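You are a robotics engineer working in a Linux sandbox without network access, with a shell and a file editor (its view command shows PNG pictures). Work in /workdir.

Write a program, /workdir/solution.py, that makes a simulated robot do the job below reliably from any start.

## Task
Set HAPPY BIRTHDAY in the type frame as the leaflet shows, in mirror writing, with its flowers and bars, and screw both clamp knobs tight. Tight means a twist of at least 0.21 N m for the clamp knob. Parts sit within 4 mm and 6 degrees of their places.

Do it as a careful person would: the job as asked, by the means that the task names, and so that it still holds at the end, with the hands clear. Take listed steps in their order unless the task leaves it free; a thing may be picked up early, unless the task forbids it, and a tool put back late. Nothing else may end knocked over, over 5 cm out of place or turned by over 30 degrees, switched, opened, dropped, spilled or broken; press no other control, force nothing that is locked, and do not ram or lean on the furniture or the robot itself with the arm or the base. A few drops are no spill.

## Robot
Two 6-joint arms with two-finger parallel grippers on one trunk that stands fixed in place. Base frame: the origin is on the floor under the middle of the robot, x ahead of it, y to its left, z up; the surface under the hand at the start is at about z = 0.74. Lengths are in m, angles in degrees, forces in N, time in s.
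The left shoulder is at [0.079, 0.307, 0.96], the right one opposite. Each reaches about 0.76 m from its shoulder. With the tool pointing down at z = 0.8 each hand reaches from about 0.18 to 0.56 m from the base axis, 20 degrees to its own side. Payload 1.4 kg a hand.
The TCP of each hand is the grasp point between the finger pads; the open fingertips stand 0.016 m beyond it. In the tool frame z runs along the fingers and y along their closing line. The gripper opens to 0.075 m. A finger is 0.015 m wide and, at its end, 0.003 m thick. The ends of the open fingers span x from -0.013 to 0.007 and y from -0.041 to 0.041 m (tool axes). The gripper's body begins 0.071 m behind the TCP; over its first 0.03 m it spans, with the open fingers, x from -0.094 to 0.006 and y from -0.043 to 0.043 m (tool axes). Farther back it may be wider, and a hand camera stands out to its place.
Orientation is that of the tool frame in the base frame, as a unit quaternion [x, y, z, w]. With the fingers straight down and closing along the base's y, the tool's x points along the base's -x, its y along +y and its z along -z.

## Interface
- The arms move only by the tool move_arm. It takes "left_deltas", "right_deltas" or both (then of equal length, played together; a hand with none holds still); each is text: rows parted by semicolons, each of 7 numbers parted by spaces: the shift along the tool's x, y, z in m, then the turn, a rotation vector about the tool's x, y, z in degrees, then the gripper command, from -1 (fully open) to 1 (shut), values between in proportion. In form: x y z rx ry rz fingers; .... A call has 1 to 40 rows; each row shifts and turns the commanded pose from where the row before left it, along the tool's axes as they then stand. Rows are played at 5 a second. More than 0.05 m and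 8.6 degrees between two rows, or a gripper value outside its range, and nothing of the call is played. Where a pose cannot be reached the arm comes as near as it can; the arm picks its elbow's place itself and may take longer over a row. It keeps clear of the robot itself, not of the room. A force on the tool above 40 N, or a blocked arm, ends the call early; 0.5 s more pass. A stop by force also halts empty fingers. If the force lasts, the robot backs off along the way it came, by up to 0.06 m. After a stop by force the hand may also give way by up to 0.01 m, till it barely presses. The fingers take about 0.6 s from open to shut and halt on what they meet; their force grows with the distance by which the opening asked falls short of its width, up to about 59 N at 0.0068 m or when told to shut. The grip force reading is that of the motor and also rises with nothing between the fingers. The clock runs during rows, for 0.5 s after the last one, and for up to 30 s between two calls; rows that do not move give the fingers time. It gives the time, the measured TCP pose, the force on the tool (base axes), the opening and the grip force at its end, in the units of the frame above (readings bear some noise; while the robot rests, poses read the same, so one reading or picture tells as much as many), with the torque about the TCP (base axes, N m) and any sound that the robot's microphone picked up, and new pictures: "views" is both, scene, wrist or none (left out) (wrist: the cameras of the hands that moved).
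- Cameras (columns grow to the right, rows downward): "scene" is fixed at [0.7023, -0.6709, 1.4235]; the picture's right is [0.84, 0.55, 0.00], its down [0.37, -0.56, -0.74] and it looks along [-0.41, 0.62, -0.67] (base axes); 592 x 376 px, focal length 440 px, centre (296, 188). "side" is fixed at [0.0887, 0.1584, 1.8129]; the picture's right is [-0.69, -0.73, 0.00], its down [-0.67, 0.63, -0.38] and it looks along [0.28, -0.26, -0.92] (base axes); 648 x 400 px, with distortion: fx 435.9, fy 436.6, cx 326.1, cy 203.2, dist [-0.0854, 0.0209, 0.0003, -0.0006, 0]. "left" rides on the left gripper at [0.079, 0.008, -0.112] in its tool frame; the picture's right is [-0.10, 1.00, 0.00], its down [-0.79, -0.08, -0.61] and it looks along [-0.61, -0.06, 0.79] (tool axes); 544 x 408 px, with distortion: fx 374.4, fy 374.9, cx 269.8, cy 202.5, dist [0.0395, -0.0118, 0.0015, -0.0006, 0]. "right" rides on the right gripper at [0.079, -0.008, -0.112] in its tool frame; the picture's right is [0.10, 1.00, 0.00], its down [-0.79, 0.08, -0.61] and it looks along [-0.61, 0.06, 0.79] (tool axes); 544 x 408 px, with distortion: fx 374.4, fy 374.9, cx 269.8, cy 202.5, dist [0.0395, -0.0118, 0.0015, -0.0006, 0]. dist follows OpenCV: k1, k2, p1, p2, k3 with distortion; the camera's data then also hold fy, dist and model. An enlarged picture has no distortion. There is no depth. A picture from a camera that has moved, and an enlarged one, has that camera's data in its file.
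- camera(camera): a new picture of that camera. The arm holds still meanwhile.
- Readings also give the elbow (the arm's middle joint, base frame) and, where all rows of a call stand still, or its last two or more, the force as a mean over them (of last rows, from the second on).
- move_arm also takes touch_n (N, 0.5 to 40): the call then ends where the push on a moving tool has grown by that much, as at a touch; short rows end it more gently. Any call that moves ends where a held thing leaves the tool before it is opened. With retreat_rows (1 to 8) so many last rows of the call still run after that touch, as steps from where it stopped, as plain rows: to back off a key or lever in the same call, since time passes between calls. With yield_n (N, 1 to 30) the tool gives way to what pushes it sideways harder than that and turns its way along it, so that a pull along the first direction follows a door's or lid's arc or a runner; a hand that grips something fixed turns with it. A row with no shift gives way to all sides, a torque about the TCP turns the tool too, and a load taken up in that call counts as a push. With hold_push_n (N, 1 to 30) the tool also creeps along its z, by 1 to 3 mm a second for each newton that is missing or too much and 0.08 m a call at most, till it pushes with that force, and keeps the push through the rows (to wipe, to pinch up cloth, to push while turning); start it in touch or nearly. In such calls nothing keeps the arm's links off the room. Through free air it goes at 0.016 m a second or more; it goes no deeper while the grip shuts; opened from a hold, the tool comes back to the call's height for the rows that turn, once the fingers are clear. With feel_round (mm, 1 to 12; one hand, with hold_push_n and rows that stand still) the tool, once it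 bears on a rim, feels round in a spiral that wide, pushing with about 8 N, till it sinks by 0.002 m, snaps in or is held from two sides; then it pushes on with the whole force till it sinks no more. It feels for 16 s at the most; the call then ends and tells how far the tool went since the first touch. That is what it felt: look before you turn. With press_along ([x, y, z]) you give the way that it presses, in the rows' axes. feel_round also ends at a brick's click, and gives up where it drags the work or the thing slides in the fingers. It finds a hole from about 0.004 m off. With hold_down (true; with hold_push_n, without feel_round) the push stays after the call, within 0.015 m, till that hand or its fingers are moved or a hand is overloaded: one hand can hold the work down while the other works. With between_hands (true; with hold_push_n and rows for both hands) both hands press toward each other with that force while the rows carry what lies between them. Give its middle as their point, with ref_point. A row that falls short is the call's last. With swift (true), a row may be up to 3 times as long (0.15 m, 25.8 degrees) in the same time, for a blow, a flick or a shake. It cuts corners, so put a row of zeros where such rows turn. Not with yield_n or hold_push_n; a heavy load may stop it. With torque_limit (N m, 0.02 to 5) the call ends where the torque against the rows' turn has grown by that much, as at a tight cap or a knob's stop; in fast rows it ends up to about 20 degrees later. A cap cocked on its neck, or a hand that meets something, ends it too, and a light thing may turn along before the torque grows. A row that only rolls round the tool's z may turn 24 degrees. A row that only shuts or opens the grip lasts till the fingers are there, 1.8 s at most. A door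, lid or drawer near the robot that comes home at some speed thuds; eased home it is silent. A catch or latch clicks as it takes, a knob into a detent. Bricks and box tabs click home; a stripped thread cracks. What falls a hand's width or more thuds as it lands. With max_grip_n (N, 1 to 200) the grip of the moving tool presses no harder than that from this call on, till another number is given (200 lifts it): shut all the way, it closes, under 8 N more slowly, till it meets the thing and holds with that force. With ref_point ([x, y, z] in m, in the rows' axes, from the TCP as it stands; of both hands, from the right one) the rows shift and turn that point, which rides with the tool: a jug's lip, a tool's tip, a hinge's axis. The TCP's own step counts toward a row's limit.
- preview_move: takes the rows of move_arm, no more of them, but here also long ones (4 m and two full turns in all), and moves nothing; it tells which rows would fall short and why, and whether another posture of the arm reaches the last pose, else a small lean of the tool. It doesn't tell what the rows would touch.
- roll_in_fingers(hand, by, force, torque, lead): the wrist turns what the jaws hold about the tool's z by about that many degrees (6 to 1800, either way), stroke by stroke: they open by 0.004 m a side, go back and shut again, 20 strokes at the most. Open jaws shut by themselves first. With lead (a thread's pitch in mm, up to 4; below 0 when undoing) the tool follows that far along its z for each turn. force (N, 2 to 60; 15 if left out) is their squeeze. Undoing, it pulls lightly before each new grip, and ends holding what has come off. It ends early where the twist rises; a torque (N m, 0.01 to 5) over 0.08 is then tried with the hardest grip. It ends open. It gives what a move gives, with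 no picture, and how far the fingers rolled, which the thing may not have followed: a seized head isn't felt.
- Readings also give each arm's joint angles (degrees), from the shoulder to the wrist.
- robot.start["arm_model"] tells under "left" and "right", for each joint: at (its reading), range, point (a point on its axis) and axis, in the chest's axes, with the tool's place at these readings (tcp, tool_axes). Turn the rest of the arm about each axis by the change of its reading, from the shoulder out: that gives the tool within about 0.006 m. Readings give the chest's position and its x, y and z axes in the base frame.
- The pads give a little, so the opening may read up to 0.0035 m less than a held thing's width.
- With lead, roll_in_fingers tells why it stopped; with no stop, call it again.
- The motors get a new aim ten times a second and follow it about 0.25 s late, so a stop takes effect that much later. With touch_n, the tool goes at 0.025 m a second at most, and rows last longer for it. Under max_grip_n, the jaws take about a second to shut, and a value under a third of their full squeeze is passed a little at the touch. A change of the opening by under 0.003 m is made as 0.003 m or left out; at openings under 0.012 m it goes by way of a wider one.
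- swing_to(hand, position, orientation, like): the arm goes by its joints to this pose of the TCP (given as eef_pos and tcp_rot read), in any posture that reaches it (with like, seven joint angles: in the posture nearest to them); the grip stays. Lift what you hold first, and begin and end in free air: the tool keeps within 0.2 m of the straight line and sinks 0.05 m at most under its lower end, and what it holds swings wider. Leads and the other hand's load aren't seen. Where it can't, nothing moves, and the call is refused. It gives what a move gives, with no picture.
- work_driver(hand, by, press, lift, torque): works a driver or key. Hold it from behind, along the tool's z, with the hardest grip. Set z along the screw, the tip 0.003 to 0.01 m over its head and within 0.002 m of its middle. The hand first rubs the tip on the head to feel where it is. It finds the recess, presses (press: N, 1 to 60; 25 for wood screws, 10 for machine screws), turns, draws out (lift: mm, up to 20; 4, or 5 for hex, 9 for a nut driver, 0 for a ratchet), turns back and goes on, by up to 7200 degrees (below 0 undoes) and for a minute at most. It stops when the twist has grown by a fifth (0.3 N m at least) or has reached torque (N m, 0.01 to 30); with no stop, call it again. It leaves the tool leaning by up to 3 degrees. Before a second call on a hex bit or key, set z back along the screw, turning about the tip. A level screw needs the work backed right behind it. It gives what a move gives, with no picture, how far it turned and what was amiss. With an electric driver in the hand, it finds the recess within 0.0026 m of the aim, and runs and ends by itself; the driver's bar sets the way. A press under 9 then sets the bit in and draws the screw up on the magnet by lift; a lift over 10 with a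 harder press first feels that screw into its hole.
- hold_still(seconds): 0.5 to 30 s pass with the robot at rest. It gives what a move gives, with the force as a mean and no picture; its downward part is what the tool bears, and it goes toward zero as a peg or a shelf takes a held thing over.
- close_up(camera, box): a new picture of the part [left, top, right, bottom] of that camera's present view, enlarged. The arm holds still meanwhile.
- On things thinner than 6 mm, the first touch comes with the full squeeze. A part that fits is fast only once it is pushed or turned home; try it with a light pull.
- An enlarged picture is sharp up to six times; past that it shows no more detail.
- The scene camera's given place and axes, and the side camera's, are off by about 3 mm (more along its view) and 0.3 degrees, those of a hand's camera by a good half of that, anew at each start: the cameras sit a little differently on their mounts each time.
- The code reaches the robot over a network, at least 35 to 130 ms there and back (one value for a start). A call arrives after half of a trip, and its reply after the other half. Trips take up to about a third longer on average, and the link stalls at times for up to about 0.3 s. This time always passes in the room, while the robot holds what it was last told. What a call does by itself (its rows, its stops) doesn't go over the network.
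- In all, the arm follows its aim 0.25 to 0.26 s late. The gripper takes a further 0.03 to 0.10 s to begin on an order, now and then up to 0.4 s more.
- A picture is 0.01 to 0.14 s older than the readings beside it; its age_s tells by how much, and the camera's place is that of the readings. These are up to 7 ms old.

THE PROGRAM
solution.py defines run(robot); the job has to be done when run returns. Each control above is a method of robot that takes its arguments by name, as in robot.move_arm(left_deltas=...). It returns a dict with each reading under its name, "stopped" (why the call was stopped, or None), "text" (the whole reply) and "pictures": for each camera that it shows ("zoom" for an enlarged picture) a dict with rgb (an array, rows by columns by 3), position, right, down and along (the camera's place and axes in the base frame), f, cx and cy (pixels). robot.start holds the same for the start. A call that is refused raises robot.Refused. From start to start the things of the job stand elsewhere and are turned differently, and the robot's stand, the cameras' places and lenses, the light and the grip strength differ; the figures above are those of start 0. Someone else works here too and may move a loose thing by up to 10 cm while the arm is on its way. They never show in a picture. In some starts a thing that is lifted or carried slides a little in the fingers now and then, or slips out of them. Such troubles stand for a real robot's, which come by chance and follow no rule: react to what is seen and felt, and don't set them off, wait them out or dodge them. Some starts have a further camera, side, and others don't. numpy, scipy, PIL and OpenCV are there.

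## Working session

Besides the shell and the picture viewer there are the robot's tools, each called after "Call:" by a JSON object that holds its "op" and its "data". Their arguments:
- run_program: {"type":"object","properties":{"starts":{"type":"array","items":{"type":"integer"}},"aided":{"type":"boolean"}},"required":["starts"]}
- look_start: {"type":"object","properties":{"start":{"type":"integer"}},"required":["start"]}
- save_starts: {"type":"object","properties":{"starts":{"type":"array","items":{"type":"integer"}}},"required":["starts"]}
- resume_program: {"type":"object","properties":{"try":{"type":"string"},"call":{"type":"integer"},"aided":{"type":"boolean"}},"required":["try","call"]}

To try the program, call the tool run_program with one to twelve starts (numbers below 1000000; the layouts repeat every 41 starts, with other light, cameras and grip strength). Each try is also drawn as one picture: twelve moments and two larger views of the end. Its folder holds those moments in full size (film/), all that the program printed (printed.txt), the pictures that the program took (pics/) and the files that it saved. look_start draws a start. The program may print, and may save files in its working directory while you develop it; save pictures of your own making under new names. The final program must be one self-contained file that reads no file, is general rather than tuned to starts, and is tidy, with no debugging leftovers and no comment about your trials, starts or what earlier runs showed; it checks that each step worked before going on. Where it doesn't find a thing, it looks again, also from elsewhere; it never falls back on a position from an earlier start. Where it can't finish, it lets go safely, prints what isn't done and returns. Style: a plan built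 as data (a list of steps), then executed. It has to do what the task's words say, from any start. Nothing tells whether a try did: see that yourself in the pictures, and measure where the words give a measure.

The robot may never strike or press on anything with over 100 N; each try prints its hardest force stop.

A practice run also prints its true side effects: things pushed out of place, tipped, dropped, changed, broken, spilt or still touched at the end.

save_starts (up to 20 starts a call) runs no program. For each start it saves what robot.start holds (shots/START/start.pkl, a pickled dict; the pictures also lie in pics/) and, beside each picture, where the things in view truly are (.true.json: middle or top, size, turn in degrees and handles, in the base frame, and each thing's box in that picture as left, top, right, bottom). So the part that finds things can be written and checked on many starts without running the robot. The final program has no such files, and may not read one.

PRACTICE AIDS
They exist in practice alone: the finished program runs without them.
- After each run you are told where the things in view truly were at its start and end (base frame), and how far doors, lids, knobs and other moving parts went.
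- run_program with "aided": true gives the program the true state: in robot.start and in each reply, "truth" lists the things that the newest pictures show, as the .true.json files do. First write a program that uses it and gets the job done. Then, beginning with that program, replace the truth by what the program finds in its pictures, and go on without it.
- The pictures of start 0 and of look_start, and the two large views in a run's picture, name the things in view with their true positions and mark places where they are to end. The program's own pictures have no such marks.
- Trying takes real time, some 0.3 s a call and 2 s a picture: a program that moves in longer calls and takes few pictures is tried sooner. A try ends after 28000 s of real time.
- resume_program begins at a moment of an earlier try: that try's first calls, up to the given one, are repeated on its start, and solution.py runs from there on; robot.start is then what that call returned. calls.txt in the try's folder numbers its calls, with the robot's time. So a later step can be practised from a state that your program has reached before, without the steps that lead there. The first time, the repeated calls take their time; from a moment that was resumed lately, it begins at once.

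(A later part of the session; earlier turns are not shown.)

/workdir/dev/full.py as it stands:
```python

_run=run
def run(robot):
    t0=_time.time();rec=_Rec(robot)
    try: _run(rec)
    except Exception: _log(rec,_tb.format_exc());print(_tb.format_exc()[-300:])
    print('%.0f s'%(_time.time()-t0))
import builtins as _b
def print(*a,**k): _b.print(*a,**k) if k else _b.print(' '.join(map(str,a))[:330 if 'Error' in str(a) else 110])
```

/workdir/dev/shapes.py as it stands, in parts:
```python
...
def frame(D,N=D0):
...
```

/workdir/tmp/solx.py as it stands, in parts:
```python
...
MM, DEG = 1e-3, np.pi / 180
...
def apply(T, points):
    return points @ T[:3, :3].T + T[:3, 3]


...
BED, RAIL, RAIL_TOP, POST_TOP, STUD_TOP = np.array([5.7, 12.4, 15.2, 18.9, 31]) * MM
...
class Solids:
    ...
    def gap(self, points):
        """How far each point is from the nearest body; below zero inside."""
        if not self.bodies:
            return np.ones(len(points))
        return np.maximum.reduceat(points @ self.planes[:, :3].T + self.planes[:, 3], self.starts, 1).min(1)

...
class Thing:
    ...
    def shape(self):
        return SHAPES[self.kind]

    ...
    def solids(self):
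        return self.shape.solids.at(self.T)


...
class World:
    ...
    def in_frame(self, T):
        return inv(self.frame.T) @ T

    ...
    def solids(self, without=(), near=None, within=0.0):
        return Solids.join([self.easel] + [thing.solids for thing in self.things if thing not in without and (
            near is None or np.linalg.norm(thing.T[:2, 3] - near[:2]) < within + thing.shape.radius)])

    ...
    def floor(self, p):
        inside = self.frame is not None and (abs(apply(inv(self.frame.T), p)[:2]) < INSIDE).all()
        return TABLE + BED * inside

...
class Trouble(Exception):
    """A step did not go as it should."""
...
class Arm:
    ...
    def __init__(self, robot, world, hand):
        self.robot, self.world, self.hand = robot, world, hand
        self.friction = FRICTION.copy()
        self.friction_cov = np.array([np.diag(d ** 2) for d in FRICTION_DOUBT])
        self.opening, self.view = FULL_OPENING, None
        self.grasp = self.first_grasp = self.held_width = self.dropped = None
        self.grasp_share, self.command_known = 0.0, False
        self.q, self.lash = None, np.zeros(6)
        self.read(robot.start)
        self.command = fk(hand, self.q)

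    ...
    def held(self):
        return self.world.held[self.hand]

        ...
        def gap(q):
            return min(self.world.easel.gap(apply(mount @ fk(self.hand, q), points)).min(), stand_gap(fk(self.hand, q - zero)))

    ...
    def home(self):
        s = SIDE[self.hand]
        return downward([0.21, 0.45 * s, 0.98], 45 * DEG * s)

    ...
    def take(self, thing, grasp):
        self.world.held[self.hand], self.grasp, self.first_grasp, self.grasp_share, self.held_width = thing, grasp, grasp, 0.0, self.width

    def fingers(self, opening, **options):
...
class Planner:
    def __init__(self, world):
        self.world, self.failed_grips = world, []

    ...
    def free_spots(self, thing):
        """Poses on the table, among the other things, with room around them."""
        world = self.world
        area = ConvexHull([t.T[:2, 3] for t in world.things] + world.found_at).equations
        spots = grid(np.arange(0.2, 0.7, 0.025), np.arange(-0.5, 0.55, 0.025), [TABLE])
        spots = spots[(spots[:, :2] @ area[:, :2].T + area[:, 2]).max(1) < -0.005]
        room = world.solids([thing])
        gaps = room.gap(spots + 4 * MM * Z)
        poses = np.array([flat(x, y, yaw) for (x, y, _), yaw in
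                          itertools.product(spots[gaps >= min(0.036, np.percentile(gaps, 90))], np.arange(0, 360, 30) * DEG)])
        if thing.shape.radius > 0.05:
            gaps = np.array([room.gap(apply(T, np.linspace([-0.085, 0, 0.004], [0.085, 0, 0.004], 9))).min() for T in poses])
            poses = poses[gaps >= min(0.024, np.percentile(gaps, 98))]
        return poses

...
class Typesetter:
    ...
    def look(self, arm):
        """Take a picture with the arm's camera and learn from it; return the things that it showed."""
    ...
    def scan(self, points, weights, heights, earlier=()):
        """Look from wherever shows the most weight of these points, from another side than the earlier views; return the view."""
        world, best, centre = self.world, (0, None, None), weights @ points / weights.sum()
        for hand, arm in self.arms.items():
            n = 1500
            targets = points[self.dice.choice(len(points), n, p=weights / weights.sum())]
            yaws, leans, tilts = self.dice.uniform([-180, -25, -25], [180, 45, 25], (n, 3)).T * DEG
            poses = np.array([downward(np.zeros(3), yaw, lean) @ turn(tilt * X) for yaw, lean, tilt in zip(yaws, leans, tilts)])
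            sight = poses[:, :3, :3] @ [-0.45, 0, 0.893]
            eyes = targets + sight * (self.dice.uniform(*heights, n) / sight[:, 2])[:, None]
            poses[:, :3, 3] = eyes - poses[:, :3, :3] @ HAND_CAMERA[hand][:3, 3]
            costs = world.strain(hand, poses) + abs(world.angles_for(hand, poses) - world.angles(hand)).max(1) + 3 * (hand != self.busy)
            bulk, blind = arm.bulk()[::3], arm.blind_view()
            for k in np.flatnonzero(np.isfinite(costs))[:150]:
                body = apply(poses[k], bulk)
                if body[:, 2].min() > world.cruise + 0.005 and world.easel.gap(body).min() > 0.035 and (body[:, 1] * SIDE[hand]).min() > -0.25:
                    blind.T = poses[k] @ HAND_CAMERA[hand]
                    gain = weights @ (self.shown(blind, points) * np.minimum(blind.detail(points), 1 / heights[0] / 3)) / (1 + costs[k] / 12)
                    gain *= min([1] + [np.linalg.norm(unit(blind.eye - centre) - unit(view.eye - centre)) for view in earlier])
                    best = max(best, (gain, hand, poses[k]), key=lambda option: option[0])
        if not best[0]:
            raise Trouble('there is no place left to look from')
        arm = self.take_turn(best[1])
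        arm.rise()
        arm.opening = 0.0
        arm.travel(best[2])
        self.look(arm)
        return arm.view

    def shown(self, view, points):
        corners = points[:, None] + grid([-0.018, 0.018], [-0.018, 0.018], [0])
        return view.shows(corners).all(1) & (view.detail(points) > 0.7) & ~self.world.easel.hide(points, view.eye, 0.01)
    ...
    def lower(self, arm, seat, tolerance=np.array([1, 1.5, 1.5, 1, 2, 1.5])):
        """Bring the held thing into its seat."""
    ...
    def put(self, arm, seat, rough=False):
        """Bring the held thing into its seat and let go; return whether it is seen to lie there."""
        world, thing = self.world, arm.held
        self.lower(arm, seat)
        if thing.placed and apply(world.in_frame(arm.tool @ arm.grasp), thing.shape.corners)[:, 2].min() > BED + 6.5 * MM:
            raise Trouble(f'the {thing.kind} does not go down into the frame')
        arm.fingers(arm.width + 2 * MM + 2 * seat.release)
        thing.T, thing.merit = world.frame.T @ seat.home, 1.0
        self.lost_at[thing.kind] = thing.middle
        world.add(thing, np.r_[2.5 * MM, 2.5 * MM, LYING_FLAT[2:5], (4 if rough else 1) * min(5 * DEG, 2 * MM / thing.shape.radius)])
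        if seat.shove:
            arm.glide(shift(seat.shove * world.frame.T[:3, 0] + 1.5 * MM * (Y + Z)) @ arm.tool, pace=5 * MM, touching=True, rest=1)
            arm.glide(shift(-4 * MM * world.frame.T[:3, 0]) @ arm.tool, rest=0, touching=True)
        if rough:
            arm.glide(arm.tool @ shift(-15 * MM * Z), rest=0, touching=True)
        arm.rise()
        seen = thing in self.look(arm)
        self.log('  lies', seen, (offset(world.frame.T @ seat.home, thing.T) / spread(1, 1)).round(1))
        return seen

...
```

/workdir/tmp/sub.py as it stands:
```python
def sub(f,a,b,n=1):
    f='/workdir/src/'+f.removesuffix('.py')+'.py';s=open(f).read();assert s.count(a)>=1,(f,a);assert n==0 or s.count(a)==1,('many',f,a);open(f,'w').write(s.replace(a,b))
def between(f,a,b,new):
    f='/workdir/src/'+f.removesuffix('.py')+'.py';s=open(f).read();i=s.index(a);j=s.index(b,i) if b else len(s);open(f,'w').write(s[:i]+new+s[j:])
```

```bash
cd /workdir/tmp; cat > e49.py <<'EOF'
from sub import *
sub('f_plan', "        self.world, self.failed_grips = world, []", "        self.world, self.failed_grips, self.failed_spots = world, [], []")
sub('f_plan', '''        room = world.solids([thing])
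        gaps = room.gap(spots + 4 * MM * Z)
''', '''        for spot in self.failed_spots[-4:]:
            spots = spots[np.linalg.norm(spots - spot, axis=1) > 0.07]
        room = world.solids([thing])
        gaps = room.gap(spots + 4 * MM * Z)
''')
sub('e_arm', "        self.grasp_share, self.command_known = 0.0, False", "        self.grasp_share, self.bumps, self.command_known = 0.0, 0, False")
sub('e_arm', '''        self.world.held[self.hand], self.grasp, self.first_grasp, self.grasp_share, self.held_width = thing, grasp, grasp, 0.0, self.width
''', '''        self.world.held[self.hand], self.held_width = thing, self.width
        self.grasp, self.first_grasp, self.grasp_share, self.bumps = grasp, grasp, 0.0, 0
''')
sub('g_job', '''        self.look(arm)
        for T in seat.clear:
''', '''        self.look(arm)
        if not (arm.held.placed or seat.stud) and world.solids().gap(apply(world.frame.T @ seat.home, arm.held.shape.edges[:, :3])).min() < 0:
            raise Trouble(f'something lies where the {arm.held.kind} was to go')
        for T in seat.clear:
''')
sub('g_job', '''        self.lower(arm, seat)
        if thing.placed and apply(world.in_frame(arm.tool @ arm.grasp), thing.shape.corners)[:, 2].min() > BED + 6.5 * MM:
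            raise Trouble(f'the {thing.kind} does not go down into the frame')
''', '''        spot = apply(world.frame.T, seat.home[:3, 3])
        try:
            self.lower(arm, seat)
            if apply(arm.tool @ arm.grasp, thing.shape.corners)[:, 2].min() > world.floor(spot) + 6.5 * MM and (thing.placed or arm.bumps < 2):
                raise Trouble(f'the {thing.kind} does not go down')
        except Trouble:
            if not thing.placed:
                arm.bumps += 1
                self.planner.failed_spots.append(spot)
            raise
''')
EOF
python e49.py; cd ..; cat dev/drop.py; grep -n "==" runs/040_start48/out.txt | awk '{printf "%s:%s %s %s; ", $2, $5, $6, $8}'
```

```text
def _truth(job,kind,p):
    r=job.robot.camera(camera='scene')
    key={'*':'flower','bar':'spacing','knob':'knob','clamp':'lock'}.get(kind,'letter '+kind.lower())
    c=[t for t in r.get('truth',{}).get('things',[]) if key in t['name']] if isinstance(r.get('truth'),dict) else [t for t in r.get('truth',[]) if key in t['name']]
    job.log('   TRUTH',[(t['centre'],t['yaw'],t['tilt']) for t in c])
def drop(job,kind,where,tilt):
    """dev only: take a thing, carry it and open the fingers in the air"""
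    w=job.world
    seat={'bar':bar_seat(0,0,0),'knob':knob_seat(STUDS[0]),'clamp':clamp_seat(-.0334)}.get(kind) or block_seat(0,0,0.004,0.006,0)
    arm=job.take_for(kind,seat)
    for _ in range(200):
        R=rot(job.dice.uniform(-1,1)*Z)@rot(tilt*DEG*unit(job.dice.normal(size=3)*[1,1,0]))@arm.tool[:3,:3]
        T=pose(R,[*where,.75]);T=arm.above(T)
        if w.strain(arm.hand,T)<3: break
    else: T=arm.tool
    arm.travel(T);arm.fingers(.07);arm.dropped=kind;job.log('DROPPED',kind,T[:3,3])
    for _ in range(4):
        try: job.recover();break
        except Trouble as e: job.log('TROUBLE',e)
    job.log('FOUND' if job.search(lambda:not w.lacking()[kind],job.lost_at[kind],4) else 'LOST')
0:find the frame; 10:find the ; 38:fetch the behind; 38:lay spacing 1; 64:set * *HAPPY*; 86:set H *HAPPY*; 107:set A *HAPPY*; 130:set P *HAPPY*; 152:set P *HAPPY*; 191:set Y *HAPPY*; 212:set * *HAPPY*; 235:lay spacing 2; 256:close up first; 268:set B BIRTHDAY; 306:set I BIRTHDAY; 328:set R BIRTHDAY; 364:set T BIRTHDAY; 401:set H BIRTHDAY; 423:set D BIRTHDAY; 444:set A BIRTHDAY; 465:set Y BIRTHDAY; 504:close up second; 504:lay the bar; 529:start knob on; 551:screw knob tight; 637:start knob on; 661:screw knob tight; 752:check the ; 756:take the clear; 
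```

```bash
cd /workdir; ls; wc -l src/*.py; cat dev/build.sh; ls runs | tail -5; sh dev/build.sh dev/rec.py dev/ckpt.py dev/full.py && python3 -c "import solution; print('ok')"
```

```text
dev
pics
runs
shots
solution.py
src
start0
tmp
   184 src/a_geo.py
   207 src/b_shapes.py
   450 src/c_vision.py
   432 src/d_world.py
   274 src/e_arm.py
   430 src/f_plan.py
   645 src/g_job.py
  2622 total
#!/bin/sh
cd /workdir; cat src/*.py "$@" > solution.py; python3 -m pyflakes solution.py 2>/dev/null; python3 -c "import ast;ast.parse(open('solution.py').read())"
040_start48
040_start49
040_start51
040_start53
040_start58
ok
```

```bash
cd /workdir; cat src/g_job.py
```

```text
# ---------------------------------------------------------------- the job

PITCH, KNOB_SEATED = 1.0 * MM, 21 * MM
EASY_MOVE = 5
# Readings of the twist (N m) hold up to 0.1 of the joints' friction, and tight is 0.21.
RUNNING_TWIST, TIGHT_TWIST, FULL_TWIST = 0.15, 0.32, 0.4


class Typesetter:
    def __init__(self, robot):
        self.robot, self.world = robot, World()
        self.arms = {hand: Arm(robot, self.world, hand) for hand in SIDE}
        self.planner, self.dice = Planner(self.world), np.random.default_rng(0)
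        self.busy, self.parts, self.lost_at, self.fallen = 'left', {}, {}, []

    def take_turn(self, hand):
        """The arm of this hand, with the other one out of its way."""
        for other in self.arms.values():
            if other.hand != hand:
                other.park()
        self.busy = hand
        return self.arms[hand]

    # Looking.

    def look(self, arm):
        """Take a picture with the arm's camera and learn from it; return the things that it showed."""
        view = arm.view = arm.picture()
        self.world.aim(view)
        tool = arm.tool
        margin = grid([-.0015, .0015], [-.0015, .002], [-.0015, .0015])
        view.cover(apply(tool, prism(rectangle(0.096, 0.14, (-0.042, 0)), -0.09, -0.056)))
        for s in (-1, 1):
            view.cover(apply(tool, ((FINGER[:, None] + margin).reshape(-1, 3) + Y * arm.width / 2) * [1, s, 1]))
        if arm.held:
            view.balance(self.world.grey[arm.hand])
            self.check_grasp(arm, view)
            for hull in arm.held.shape.hulls:
                view.cover(apply(tool @ arm.grasp, (hull[:, None] + margin).reshape(-1, 3)))
        self.world.balance(view)
        view.things = self.world.observe(view)
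        return view.things

    def check_grasp(self, arm, view):
        """See how the held thing lies between the fingers, and whether it has slid."""
        tool, thing = arm.tool, arm.held
        T = tool @ arm.first_grasp
        axes = carry(T[:3, 3] - apply(tool, TIP)) @ np.kron(np.eye(2), tool[:3, :3])
        pivot = 0.2 if thing.kind == 'knob' else 1
        doubts = [axes @ np.diag((d * spread(1, 1)) ** 2) @ axes.T for d in ([0.8, 0.8, 0.6, 0.4, pivot, 0.4], [4, 1.2, 4, 0.8, 7 * pivot, 0.8])]
        stayed, slid = [fit_edges(view, thing.shape, T, doubt, play, Solids([])) for doubt, play in zip(doubts, (2 * MM, 9 * MM))]
        shares = [fit.share if fit is not None and fit.count >= 15 else 0 for fit in (stayed, slid)]
        self.log('  grasp', [fit and ((offset(arm.first_grasp, inv(tool) @ fit.T) / spread(1, 1)).round(1), round(float(fit.share), 2)) for fit in (stayed, slid)])
        if shares[1] > max(0.55, shares[0] + 0.12):
            arm.grasp = arm.first_grasp = inv(tool) @ slid.T
            arm.grasp_share = shares[1]
        elif shares[0] > max(0.5, arm.grasp_share - 0.05):
            arm.grasp, arm.grasp_share = inv(tool) @ stayed.T, max(shares[0], arm.grasp_share)
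        along = seek_ends(view, thing.shape, stayed, doubts[0], Solids([]), 24 * MM) if thing.kind == 'bar' else None
        if along is not None and along.share > max(0.65, *shares):
            self.log('HELD ENDS', (inv(T) @ along.T)[:3, 3].round(4), shares, along.share, stayed.amiss, along.amiss, stayed.count, along.count)
            arm.grasp = arm.first_grasp = inv(tool) @ along.T

    def scan(self, points, weights, heights, earlier=()):
        """Look from wherever shows the most weight of these points, from another side than the earlier views; return the view."""
        world, best, centre = self.world, (0, None, None), weights @ points / weights.sum()
        for hand, arm in self.arms.items():
            n = 1500
            targets = points[self.dice.choice(len(points), n, p=weights / weights.sum())]
            yaws, leans, tilts = self.dice.uniform([-180, -25, -25], [180, 45, 25], (n, 3)).T * DEG
            poses = np.array([downward(np.zeros(3), yaw, lean) @ turn(tilt * X) for yaw, lean, tilt in zip(yaws, leans, tilts)])
            sight = poses[:, :3, :3] @ [-0.45, 0, 0.893]
            eyes = targets + sight * (self.dice.uniform(*heights, n) / sight[:, 2])[:, None]
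            poses[:, :3, 3] = eyes - poses[:, :3, :3] @ HAND_CAMERA[hand][:3, 3]
            costs = world.strain(hand, poses) + abs(world.angles_for(hand, poses) - world.angles(hand)).max(1) + 3 * (hand != self.busy)
            bulk, blind = arm.bulk()[::3], arm.blind_view()
            for k in np.flatnonzero(np.isfinite(costs))[:150]:
                body = apply(poses[k], bulk)
                if body[:, 2].min() > world.cruise + 0.005 and world.easel.gap(body).min() > 0.035 and (body[:, 1] * SIDE[hand]).min() > -0.25:
                    blind.T = poses[k] @ HAND_CAMERA[hand]
                    gain = weights @ (self.shown(blind, points) * np.minimum(blind.detail(points), 1 / heights[0] / 3)) / (1 + costs[k] / 12)
                    gain *= min([1] + [np.linalg.norm(unit(blind.eye - centre) - unit(view.eye - centre)) for view in earlier])
                    best = max(best, (gain, hand, poses[k]), key=lambda option: option[0])
        if not best[0]:
            raise Trouble('there is no place left to look from')
        arm = self.take_turn(best[1])
        arm.rise()
        arm.opening = 0.0
        arm.travel(best[2])
        self.look(arm)
        return arm.view

    def shown(self, view, points):
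        corners = points[:, None] + grid([-0.018, 0.018], [-0.018, 0.018], [0])
        return view.shows(corners).all(1) & (view.detail(points) > 0.7) & ~self.world.easel.hide(points, view.eye, 0.01)

    def overview(self):
        """The view from the fixed camera."""
        picture = self.robot.camera(camera='scene')['pictures']['scene']
        view = View(picture, 'scene')
        view.T = camera_pose(picture)
        self.world.balance(view)
        return view

    def search(self, found, near=None, most=30):
        """Scan the table till found() holds, first round the point near and where stray wood shows; return whether it holds."""
        world, centre, sightings = self.world, self.world.frame.T[:3, 3], []
        points = grid(*[np.arange(a, b, 0.025) for a, b in WORK_AREA.T], [TABLE + 0.015])
        points = points[(points[:, 0] > centre[0] - 0.22) & (remoteness(points) < 0.77) & (world.easel.gap(points) > 0.01)]
        weights, interest = np.exp(-(np.linalg.norm(points - centre, axis=1) / 0.48) ** 4), np.full(len(points), 12.0)
        if near is not None:
            weights += 50 * np.exp(-((points - near)[:, :2] ** 2).sum(1) / 0.08 ** 2)
        for k in range(most):
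            if found():
                break
            view = view if k else self.overview()
            sightings.append((view.eye, world.wood(view)))
            hinted = np.linalg.norm(points[:, None] - world.strays(sightings), axis=2).min(1, initial=1) < 0.03
            self.log('scan', dict(world.lacking()), hinted.sum())
            view = self.scan(points, weights + hinted * interest, (0.24, 0.34) if k < 15 and near is None else (0.2, 0.3))
            shown = self.shown(view, points)
            weights[shown] *= 0.15
            interest[shown & hinted] *= 0.5
        return found()

    def inspect(self, things):
        """Look at these things from close above; return the pose of each as it would be if it need not lie flat."""
        poses = dict.fromkeys(things)
        for _ in range(3):
            left = [thing for thing in things if poses[thing] is None]
            if left:
                points = np.vstack([apply(t.T, np.linspace(t.shape.corners.min(0), t.shape.corners.max(0), 5)[::4 if t.shape.radius < 0.05 else 1])
                                    for t in left])
                view = self.scan(points, np.ones(len(points)), (0.17, 0.27))
                poses.update({thing: self.world.fit_freely(view, thing) for thing in left})
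        return poses

    def locate(self, kind):
        """Find a thing that may lie anyhow by its colours, and view it from all sides; return its pose and whether it lies flat."""
        world, known, witnesses = self.world, list(self.world.things), []
        near = self.lost_at.get(kind, world.frame.T[:3, 3])
        points = grid(*[np.arange(a, b, 0.006) for a, b in WORK_AREA.T], TABLE + np.arange(9, 45, 7) * MM)
        points = points[world.easel.gap(points) > 0.01]
        signs, spots = np.zeros((0, len(points))), grid(*[np.arange(a + 0.04, b - 0.08, 0.025) for a, b in WORK_AREA.T], [TABLE + 0.015])
        weights, centre = np.exp(-np.linalg.norm((spots - near)[:, :2], axis=1) / 0.05), None
        favour = 0.7 + 0.3 * np.exp(-np.linalg.norm(points - near, axis=1) / 0.15)
        for _ in range(32):
            if centre is None:
                view = self.scan(spots, weights, (0.2, 0.3))
                weights[self.shown(view, spots)] *= 0.1
            else:
                view = self.scan(centre + grid([-0.02, 0.02], [-0.02, 0.02], [0]) * (2 if kind in LONG else 0.5), np.ones(4),
                                 (0.15, 0.25), [w.view for w in sharp])
            for thing in [t for t in world.things if t.kind == kind and t not in known]:
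                world.remove(thing)
            witnesses.append(Witness(view, [t for t in world.things if t.sure], world.easel))
            signs = np.vstack([signs, witnesses[-1].signs(kind, points)])
            count = np.isfinite(signs).sum(0)
            support = np.exp(np.nansum(np.log(signs + 0.03), 0) / np.maximum(count, 1)) * (1 - 0.3 ** count) * favour
            k = next(k for k in np.argsort(-support) if 0 < witnesses[-1].room.gap(points[k:k + 1]) < (0.025 if points[k, 2] > TABLE + 0.02 else 9))
            centre = points[k] if support[k] > 0.17 else None
            sharp = [w for w, sign in zip(witnesses, signs[:, k]) if sign > 0.1 and w.view.detail(points[k]) > 0.8]
            self.log('  locate', kind, points[k], round(support[k], 2), signs[:, k].round(2))
            if centre is not None and len(sharp) >= 4:
                found = find_pose(sharp[-6:], kind, centre, world.floor(centre))
                if found:
                    self.lost_at[kind] = centre
                    return found
                favour *= 1 - 0.7 * np.exp(-((points - centre)[:, :2] ** 2).sum(1) / 0.03 ** 2)
        raise Trouble(f'no {kind} was found')

    # Handling.

    def pick(self, arm, thing, grip, opening):
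        """Close in on the thing, grip it and lift it."""
        self.lost_at[thing.kind] = thing.middle
        arm.rise()
        arm.opening = opening
        arm.travel(arm.above(thing.T @ grip.T))
        first_try, thing.failures = not thing.failures, (*thing.failures, thing.T @ grip.T)
        if thing not in (self.look(arm) or self.look(arm)) and (first_try or not thing.sure) and not grip.rough:
            thing.missed = 1
            raise Trouble(f'the {thing.kind} is not where it was')
        if not np.isfinite(self.planner.taking(thing.T, grip, thing)[0]):
            raise Trouble(f'something is in the way of the {thing.kind}')
        arm.glide(thing.T @ grip.T)
        seen = self.look(arm)
        self.log('  pick miss', thing in seen, (offset(thing.T @ grip.T, arm.tool) / spread(1, 1)).round(1))
        if arm.settle(thing.T @ grip.T, np.array([1.5, 1.5, 1.2, 2, 2, 2]) * spread(1, 1), TIP) > 4.5:
            raise Trouble(f'the hand does not get to the {thing.kind}')
        self.log('  pick set ', (offset(thing.T @ grip.T, arm.tool) / spread(1, 1)).round(1))
        grasp = inv(arm.tool) @ thing.T
        arm.fingers(0, max_grip_n=200)
        self.log('  width', arm.width, grip.width, arm.reply[arm.hand + '_grip_force'])
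        if not (6 * MM if grip.rough else grip.width - 2.8 * MM) < arm.width < grip.width + 2 * MM:
            arm.fingers(opening)
            thing.missed = 1
            raise Trouble(f'the fingers did not close on the {thing.kind}')
        self.world.remove(thing)
        thing.failures = ()
        grasp = shift(apply(grasp, grip.T[:3, 3]) * [1, 0, 1]) @ inv(grip.T)
        arm.take(thing, squared(grasp, thing.kind, arm.width) if grip.rough else grasp)
        arm.rise()
        self.look(arm)

    def lower(self, arm, seat, tolerance=np.array([1, 1.5, 1.5, 1, 2, 1.5])):
        """Bring the held thing into its seat."""
        world = self.world

        def tool_at(T):
            return world.frame.T @ T @ inv(arm.grasp)

        arm.travel(arm.above(tool_at(seat.clear[0])))
        self.look(arm)
        if not (arm.held.placed or seat.stud) and world.solids().gap(apply(world.frame.T @ seat.home, arm.held.shape.edges[:, :3])).min() < 0:
            raise Trouble(f'something lies where the {arm.held.kind} was to go')
        for T in seat.clear:
            if abs(offset(arm.tool, tool_at(T))[:3]).max() > 2 * MM:
                arm.glide(tool_at(T), pace=6 * MM)
                self.look(arm)
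            self.log('  put miss', (offset(world.frame.T @ T, arm.tool @ arm.grasp) / spread(1, 1)).round(1))
            miss = arm.settle(tool_at(T), tolerance * spread(1, 1) * (1 if T is seat.clear[-1] else 1.6), arm.grasp[:3, 3])
            self.log('  put set ', (offset(world.frame.T @ T, arm.tool @ arm.grasp) / spread(1, 1)).round(1))
            if miss > 3.5:
                raise Trouble(f'the {arm.held.kind} does not get to its place')
        arm.glide(*map(tool_at, seat.touch), pace=4 * MM, touching=True)
        self.log('  put down', (offset(world.frame.T @ seat.touch[-1], arm.tool @ arm.grasp) / spread(1, 1)).round(1))

    def put(self, arm, seat, rough=False):
        """Bring the held thing into its seat and let go; return whether it is seen to lie there."""
        world, thing = self.world, arm.held
        spot = apply(world.frame.T, seat.home[:3, 3])
        try:
            self.lower(arm, seat)
            if apply(arm.tool @ arm.grasp, thing.shape.corners)[:, 2].min() > world.floor(spot) + 6.5 * MM and (thing.placed or arm.bumps < 2):
                raise Trouble(f'the {thing.kind} does not go down')
        except Trouble:
            if not thing.placed:
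                arm.bumps += 1
                self.planner.failed_spots.append(spot)
            raise
        arm.fingers(arm.width + 2 * MM + 2 * seat.release)
        thing.T, thing.merit = world.frame.T @ seat.home, 1.0
        self.lost_at[thing.kind] = thing.middle
        world.add(thing, np.r_[2.5 * MM, 2.5 * MM, LYING_FLAT[2:5], (4 if rough else 1) * min(5 * DEG, 2 * MM / thing.shape.radius)])
        if seat.shove:
            arm.glide(shift(seat.shove * world.frame.T[:3, 0] + 1.5 * MM * (Y + Z)) @ arm.tool, pace=5 * MM, touching=True, rest=1)
            arm.glide(shift(-4 * MM * world.frame.T[:3, 0]) @ arm.tool, rest=0, touching=True)
        if rough:
            arm.glide(arm.tool @ shift(-15 * MM * Z), rest=0, touching=True)
        arm.rise()
        seen = thing in self.look(arm)
        self.log('  lies', seen, (offset(world.frame.T @ seat.home, thing.T) / spread(1, 1)).round(1))
< truncated lines 254-389 >
..._turn(hand)
            arm.opening = 0.0
            arm.travel(downward([x, y * SIDE[hand], 0.93], -yaw * DEG * SIDE[hand], -5 * DEG))
            self.look(arm)
            if self.world.frame_guess is not None:
                break
        else:
            raise Trouble('the type frame was not found')
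        frame, found = self.world.frame_guess, []
        for hand, lean in ((arm.hand, 35), *itertools.product(SIDE, (45, 25))):
            arm = self.take_turn(hand)
            arm.travel(downward([frame[0, 3] - 0.06, frame[1, 3] + 0.06 * SIDE[hand], 0.98], -15 * DEG * SIDE[hand], lean * DEG))
            self.look(arm)
            found.append(find_leaflet(arm.view, frame))
            if found[-1][0] > 0.55:
                break
        self.world.easel = EASEL.at(max(found, key=lambda entry: entry[0])[1])
        for _ in range(8):
            if self.world.frame is None:
                points = apply(self.world.frame_guess, grid([-0.08, 0, 0.08], [-0.1, 0, 0.1], [BED]))
                self.scan(points, self.dice.uniform(0.5, 1, len(points)), (0.27, 0.38))
        if self.world.frame is None:
            raise Trouble('the type frame was not seen clearly')
        self.log('frame', self.world.frame.T[:3, 3], 'easel', [(m, T[:2, 3], heading(T)) for m, T in found])

    def find_parts(self):
        self.search(lambda: not self.world.lacking(), most=20)
        self.world.found_at = [thing.T[:2, 3] for thing in self.world.things]

    def fetch_far_parts(self):
        """While the frame is empty the hand can reach low over it: bring in the parts that lie behind it."""
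        world, planner = self.world, self.planner
        for _ in range(24):
            for thing in [t for t in world.things if not t.sure]:
                self.search(lambda: not world.lacking()[thing.kind], thing.middle, 4)
            far = [thing for kind in STOCK for thing in world.loose(kind) if world.in_frame(thing.T)[0, 3] > 0 and planner.takeable(thing) > 6]
            if not far:
                break
            self.bring_in(far[0], planner.cheapest(planner.rough_moves(far[0]), None))

    def set_part(self, name, kind, seat, place):
        """Bring a part into its seat in the frame and make sure that it lies flat there."""
        arm = self.take_for(kind, seat)
        thing, thing.placed, thing.place = arm.held, True, place
        self.planner.failed_grips.append(inv(arm.grasp))
        seen = self.put(arm, seat) and kind not in LONG
        if not (seen or self.lies_flat(thing) or self.lies_flat(thing)):
            self.world.remove(thing)
            self.fallen.append(kind)
            raise Trouble(f'the {kind} does not lie flat in the frame')
        self.parts[name], self.planner.failed_grips = thing, []

    def lies_flat(self, thing):
        """Whether a close look shows the thing flat on the frame's bed."""
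        T, corners = self.inspect([thing])[thing], thing.shape.corners
        self.log('  inspected', T is not None and apply(self.world.in_frame(T), corners[corners[:, 2] == 0])[:, 2].max() - BED, (offset(thing.place, self.world.in_frame(thing.T)) / spread(1, 1)).round(1))
        return T is not None and apply(self.world.in_frame(T), corners[corners[:, 2] == 0])[:, 2].max() < BED + 4.5 * MM

    def outline(self, name):
        """A part's corners, in the frame's axes."""
        thing = self.parts[name]
        return apply(self.world.in_frame(thing.T), thing.shape.corners)

    def lay_bar(self, row, x):
        """Lay a spacing bar at x, or as far short of it as the arms need."""
        if row:
            face = min(self.outline(name)[:, 0].min() for name in self.parts) - BAR[1] / 2
            seats = [bar_seat(face, gap * MM, 0) for gap in (5, 8, 11, 14, 17, 20) if face - gap * MM > -0.035 or gap == 5]
        else:
            seats = [bar_seat(x, 4.5 * MM, 13.5 * MM)] + [bar_seat(x, gap * MM, 0) for gap in (12, 20, 28)]
        costs = [self.planner.seat_cost('bar', seat) + (3 if row else 4) * k for k, seat in enumerate(seats)]
        self.log('bar seats', costs)
        self.set_part(('bar', row), 'bar', seats[np.argmin(costs)], flat(x, 0, np.pi / 2, BED))

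    def set_block(self, row, k, x, y):
        kind, bar = ROWS[row][k], self.world.in_frame(self.parts['bar', row].T)
        face = bar[0, 3] + (y - bar[1, 3]) * bar[0, 0] / bar[1, 0] - BAR[1] / 2
        backed = face > x + DEPTH / 2 - 4 * MM
        gap = max(0, self.outline((row, k - 1))[:, 1].max() - (y - WIDTH[kind] / 2)) if k else 0
        height = 13 if k == len(ROWS[row]) - 1 else 6 if k else 4
        seat = block_seat(face - DEPTH / 2, y, gap + 4 * MM, height * MM, (16 if backed else 13) * MM)
        self.set_part((row, k), kind, seat, flat(x, y, -np.pi / 2, BED))

    def shortfall(self, name):
        """How far a part lies short of its place toward the far rail, at its worst corner."""
        thing = self.parts[name]
        return apply(thing.place, thing.shape.corners)[:, 0].min() - self.outline(name)[:, 0].min()

    def push_up(self, names, allowed):
        """Push those of these parts that lie short toward the far rail, with all that is before them."""
        for _ in range(2 * len(names) + 3):
            name = max(names, key=self.shortfall)
            thing, corners = self.parts[name], self.outline(name)
            self.log('short', [round(self.shortfall(n) / MM, 1) for n in names])
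            if self.shortfall(name) < allowed:
                return
            y = corners[:, 1].mean()
            if thing.kind == 'bar':
                y += np.clip(8 * (corners[corners[:, 1] < y, 0].min() - corners[corners[:, 1] > y, 0].min()), -0.04, 0.04)
            home = apply(thing.place, thing.shape.corners)[:, 0].min()
            moved = {t: (self.world.frame.T @ t.place - t.T)[:3, 3] * X for t in self.parts.values() if t is thing or t.place[0, 3] > home + 0.02}
            self.push([corners[:, 0].min() - 11 * MM, y, BED + 7 * MM], [home + 4 * MM, y, BED + 7 * MM], moved)
            self.inspect([thing])
        raise Trouble('the type does not close up')

    def lay_clamp(self, x):
        self.set_part('clamp', 'clamp', clamp_seat(x), flat(x, 0, np.pi / 2, BED))

    def roll(self, arm, stud, tool, yaws, heights, **options):
        """Turn the hand about a stud, from the first of these headings and heights of the knob to the second."""
        n = int(abs(yaws[1] - yaws[0]) / (7.5 * DEG)) + 3
        arm.follow([self.world.angles_for(arm.hand, self.world.frame.T @ flat(*stud, np.interp(s, (0, 1), yaws), np.interp(s, (0, 1), heights)) @ tool)
                    for s in eased(n)], **options)

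    def start_knob(self, k):
        """Press a knob onto its stud and turn it till a light pull shows that the thread has caught."""
        world, stud = self.world, STUDS[k]
        arm = self.take_for('knob', knob_seat(stud))
        for aside in grid([0, -1, 1], [0, -1, 1])[[0, 0, 1, 2, 3, 6, 0]] * 1.2 * MM:
            yaws = self.planner.swivel(arm.hand, stud, inv(arm.grasp))
            seat = knob_seat(stud + aside, yaws[0])
            self.lower(arm, seat, np.array([0.6, 0.6, 1.5, 1, 1, 4]))
            self.log('knob pressed', np.array(yaws) / DEG, world.in_frame(arm.tool @ arm.grasp)[:3, 3] / MM)
            self.roll(arm, stud, inv(arm.grasp), yaws, [seat.touch[0][2, 3]] * 2, touching=True)
            low = arm.tool
            arm.glide(shift(7 * MM * Z) @ low, pace=3 * MM, touching=True)
            self.log('knob pulled', world.in_frame(low @ arm.grasp)[:3, 3] / MM, (arm.tool - low)[:3, 3] / MM, arm.reply[arm.hand + '_contact_force'])
            if (arm.tool - low)[2, 3] < 3 * MM and world.in_frame(low @ arm.grasp)[2, 3] < STUD_TOP - MM:
                thing, thing.placed, thing.T = arm.held, True, world.frame.T @ flat(*stud, 0, STUD_TOP - 5 * MM)
                arm.glide(low, pace=3 * MM, touching=True, rest=0)
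                arm.fingers(2 * (KNOB_RADIUS + seat.release))
                self.parts['knob', k] = world.add(thing, np.r_[0.3 * MM, 0.3 * MM, 1.5 * MM, LYING_FLAT[3:5], DEG])
                return
        raise Trouble('the knob does not catch on its stud')

    def grip_knob(self, arm, k, tool, yaw, force, look):
        """Take hold of a knob on its stud with the hand at this heading; return the knob's height."""
        world, stud, thing = self.world, STUDS[k], self.parts['knob', k]
        height, opening = world.in_frame(thing.T)[2, 3], 2 * KNOB_RADIUS + 12 * MM
        goal = world.frame.T @ flat(*stud, yaw, height) @ tool
        now = world.in_frame(arm.tool @ inv(tool))
        if arm.opening > 2 * KNOB_RADIUS and np.linalg.norm(now[:3, 3] - [*stud, height]) < 0.01 and now[2, 2] > np.cos(4 * DEG):
            arm.opening = opening
            self.roll(arm, stud, tool, (yaw + 0.3 - (yaw + 0.3 - heading(now)) % (2 * np.pi), yaw), [height] * 2, rest=1)
            arm.command_known = False
        else:
            arm.rise()
            arm.opening = opening
            arm.travel(arm.above(goal))
            self.look(arm)
            arm.glide(goal)
        if look:
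            seen = thing in self.look(arm)
            height = max(POST_TOP, world.in_frame(thing.T)[2, 3])
            self.log('  knob seen', seen, (world.in_frame(thing.T)[:3, 3] / MM).round(1))
        miss = arm.settle(world.frame.T @ flat(*stud, yaw, height) @ tool, np.array([1.8, 1.8, 1.8, 2, 2, 5]) * spread(1, 1), TIP)
        arm.fingers(0, max_grip_n=force)
        self.log('  knob grip', miss, arm.width)
        if abs(arm.width - 2 * KNOB_RADIUS) > 3 * MM:
            raise Trouble('the fingers did not close on the knob')
        return height

    def tighten_knob(self, k):
        """Run a knob down stroke by stroke till it resists; then draw it up in small steps with the full grip, reading the twist."""
        world, stud, thing = self.world, STUDS[k], self.parts['knob', k]
        options = [(cost + SWITCH_COST * (hand != self.busy), hand, grip.T) for hand in SIDE
                   for cost, grip in zip(self.planner.final_grips(hand, thing, knob_seat(stud)), GRIPS['knob'])]
        _, hand, tool = min(options, key=lambda option: option[0])
        arm, (first, last), resists = self.take_turn(hand), self.planner.swivel(hand, stud, tool), False
        for count in range(int(8 * 2 * np.pi / (first - last)) + 5):
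            height = self.grip_knob(arm, k, tool, first, 200 if resists else 35, resists or count % 2 == 0)
            yaws, twists = np.arange(first, max(last, first - 70 * DEG), -4 * DEG) if resists else np.linspace(first, last, 4), [0]
            for step in zip(yaws, yaws[1:]):
                self.roll(arm, stud, tool, step, [height - 0.5 * MM] * 2, touching=True, rest=0)
                twists.append(arm.reply[hand + '_ft_torque'][2])
                if min(twists[-2:]) > FULL_TWIST if resists else twists[-1] > RUNNING_TWIST:
                    break
            self.log('stroke', resists, round(height / MM, 1), np.array([first, step[1]]) / DEG, twists[1:], arm.width)
            arm.fingers(2 * KNOB_RADIUS + 12 * MM)
            if resists and max(map(min, twists, twists[1:])) > TIGHT_TWIST and height < KNOB_SEATED + 2 * MM:
                return arm.rise()
            thing.T = shift(-min(PITCH * (first - step[1]) / (2 * np.pi), height - POST_TOP) * Z) @ thing.T
            world.cov[world.slots[thing][2], world.slots[thing][2]] += (0.4 * MM) ** 2
            resists = max(twists) > RUNNING_TWIST
        raise Trouble('the knob does not come tight')

    def proof_read(self):
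        """See that every part lies flat in its place."""
        parts = {thing for thing in self.parts.values() if thing.place is not None}
        for thing in parts:
            self.world.loosen(thing, 1, 0.7 * MM / thing.shape.radius / DEG)
        unseen, views = {thing for thing in parts if thing.kind in WIDTH}, []
        while unseen and len(views) < 4:
            points = np.array([thing.middle for thing in unseen])
            views.append(self.scan(points, np.ones(len(points)), (0.2, 0.28), views))
            unseen -= views[-1].things
        misses = {thing: offset(thing.place, self.world.in_frame(thing.T)) for thing in parts}
        self.log('proof', [(thing.kind, *(misses[thing][[0, 1, 5]] / [MM, MM, DEG]).round(1)) for thing in parts if np.linalg.norm(misses[thing][:2]) > 1.5 * MM], [t.kind for t in unseen])
        for thing, miss in misses.items():
            if thing in unseen or np.linalg.norm(miss[:3]) > 4 * MM or abs(miss[5]) > 6 * DEG:
                raise Trouble(f'the {thing.kind} is not in its place')

    def finish(self):
        for arm in self.arms.values():
            arm.park()


def make_plan():
    """The steps, each as its description, its method and that method's arguments."""
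    steps = [('find the type frame', Typesetter.find_frame, ()), ('find the parts', Typesetter.find_parts, ()),
             ('fetch the parts behind the frame', Typesetter.fetch_far_parts, ())]
    x = INSIDE[0]
    for row, text in enumerate(ROWS):
        steps.append((f'lay spacing bar {row + 1}', Typesetter.lay_bar, (row, x - BAR[1] / 2)))
        if row:
            steps.append(('close up the first row', Typesetter.push_up, ([('bar', row)], 1.5 * MM)))
        x, y = x - BAR[1] - DEPTH, -INSIDE[1]
        for k, kind in enumerate(text):
            steps.append((f'set {kind} of {text}', Typesetter.set_block, (row, k, x + DEPTH / 2, y + WIDTH[kind] / 2)))
            y += WIDTH[kind]
    steps += [('close up the second row', Typesetter.push_up, ([(1, k) for k in range(len(ROWS[1]))], 2 * MM)),
              ('lay the clamp bar', Typesetter.lay_clamp, (x - CLAMP[1] / 2,))]
    for k in range(len(STUDS)):
        steps += [(f'start knob {k + 1} on its stud', Typesetter.start_knob, (k,)), (f'screw knob {k + 1} tight', Typesetter.tighten_knob, (k,))]
    return steps + [('check the forme', Typesetter.proof_read, ()), ('take the hands clear', Typesetter.finish, ())]


PLAN = make_plan()
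ATTEMPTS = 7


def carry_out(job, step):
    """Do one step, recovering and trying again after trouble; return the last trouble if it stays undone."""
    _, method, arguments = step
    job.arms[job.busy].command_known, trouble = False, None
    for _ in range(ATTEMPTS):
        try:
            if trouble:
                job.recover()
            return method(job, *arguments)
        except Exception as error:
            job.log('TROUBLE', step[0], error, '' if isinstance(error, Trouble) else _tb.format_exc())
            trouble = error
    return trouble


def run(robot):
    job = Typesetter(robot)
    for k, step in enumerate(PLAN):
        job.log('==', step[0])
        trouble = carry_out(job, step)
        if trouble:
            carry_out(job, ('let go', Typesetter.let_go, ()))
            carry_out(job, PLAN[-1])
            print(f'Stopped: {trouble}. Not done: ' + '; '.join(text for text, _, _ in PLAN[k:]) + '.')
            return
    print('The type is set and both knobs are tight.')
```

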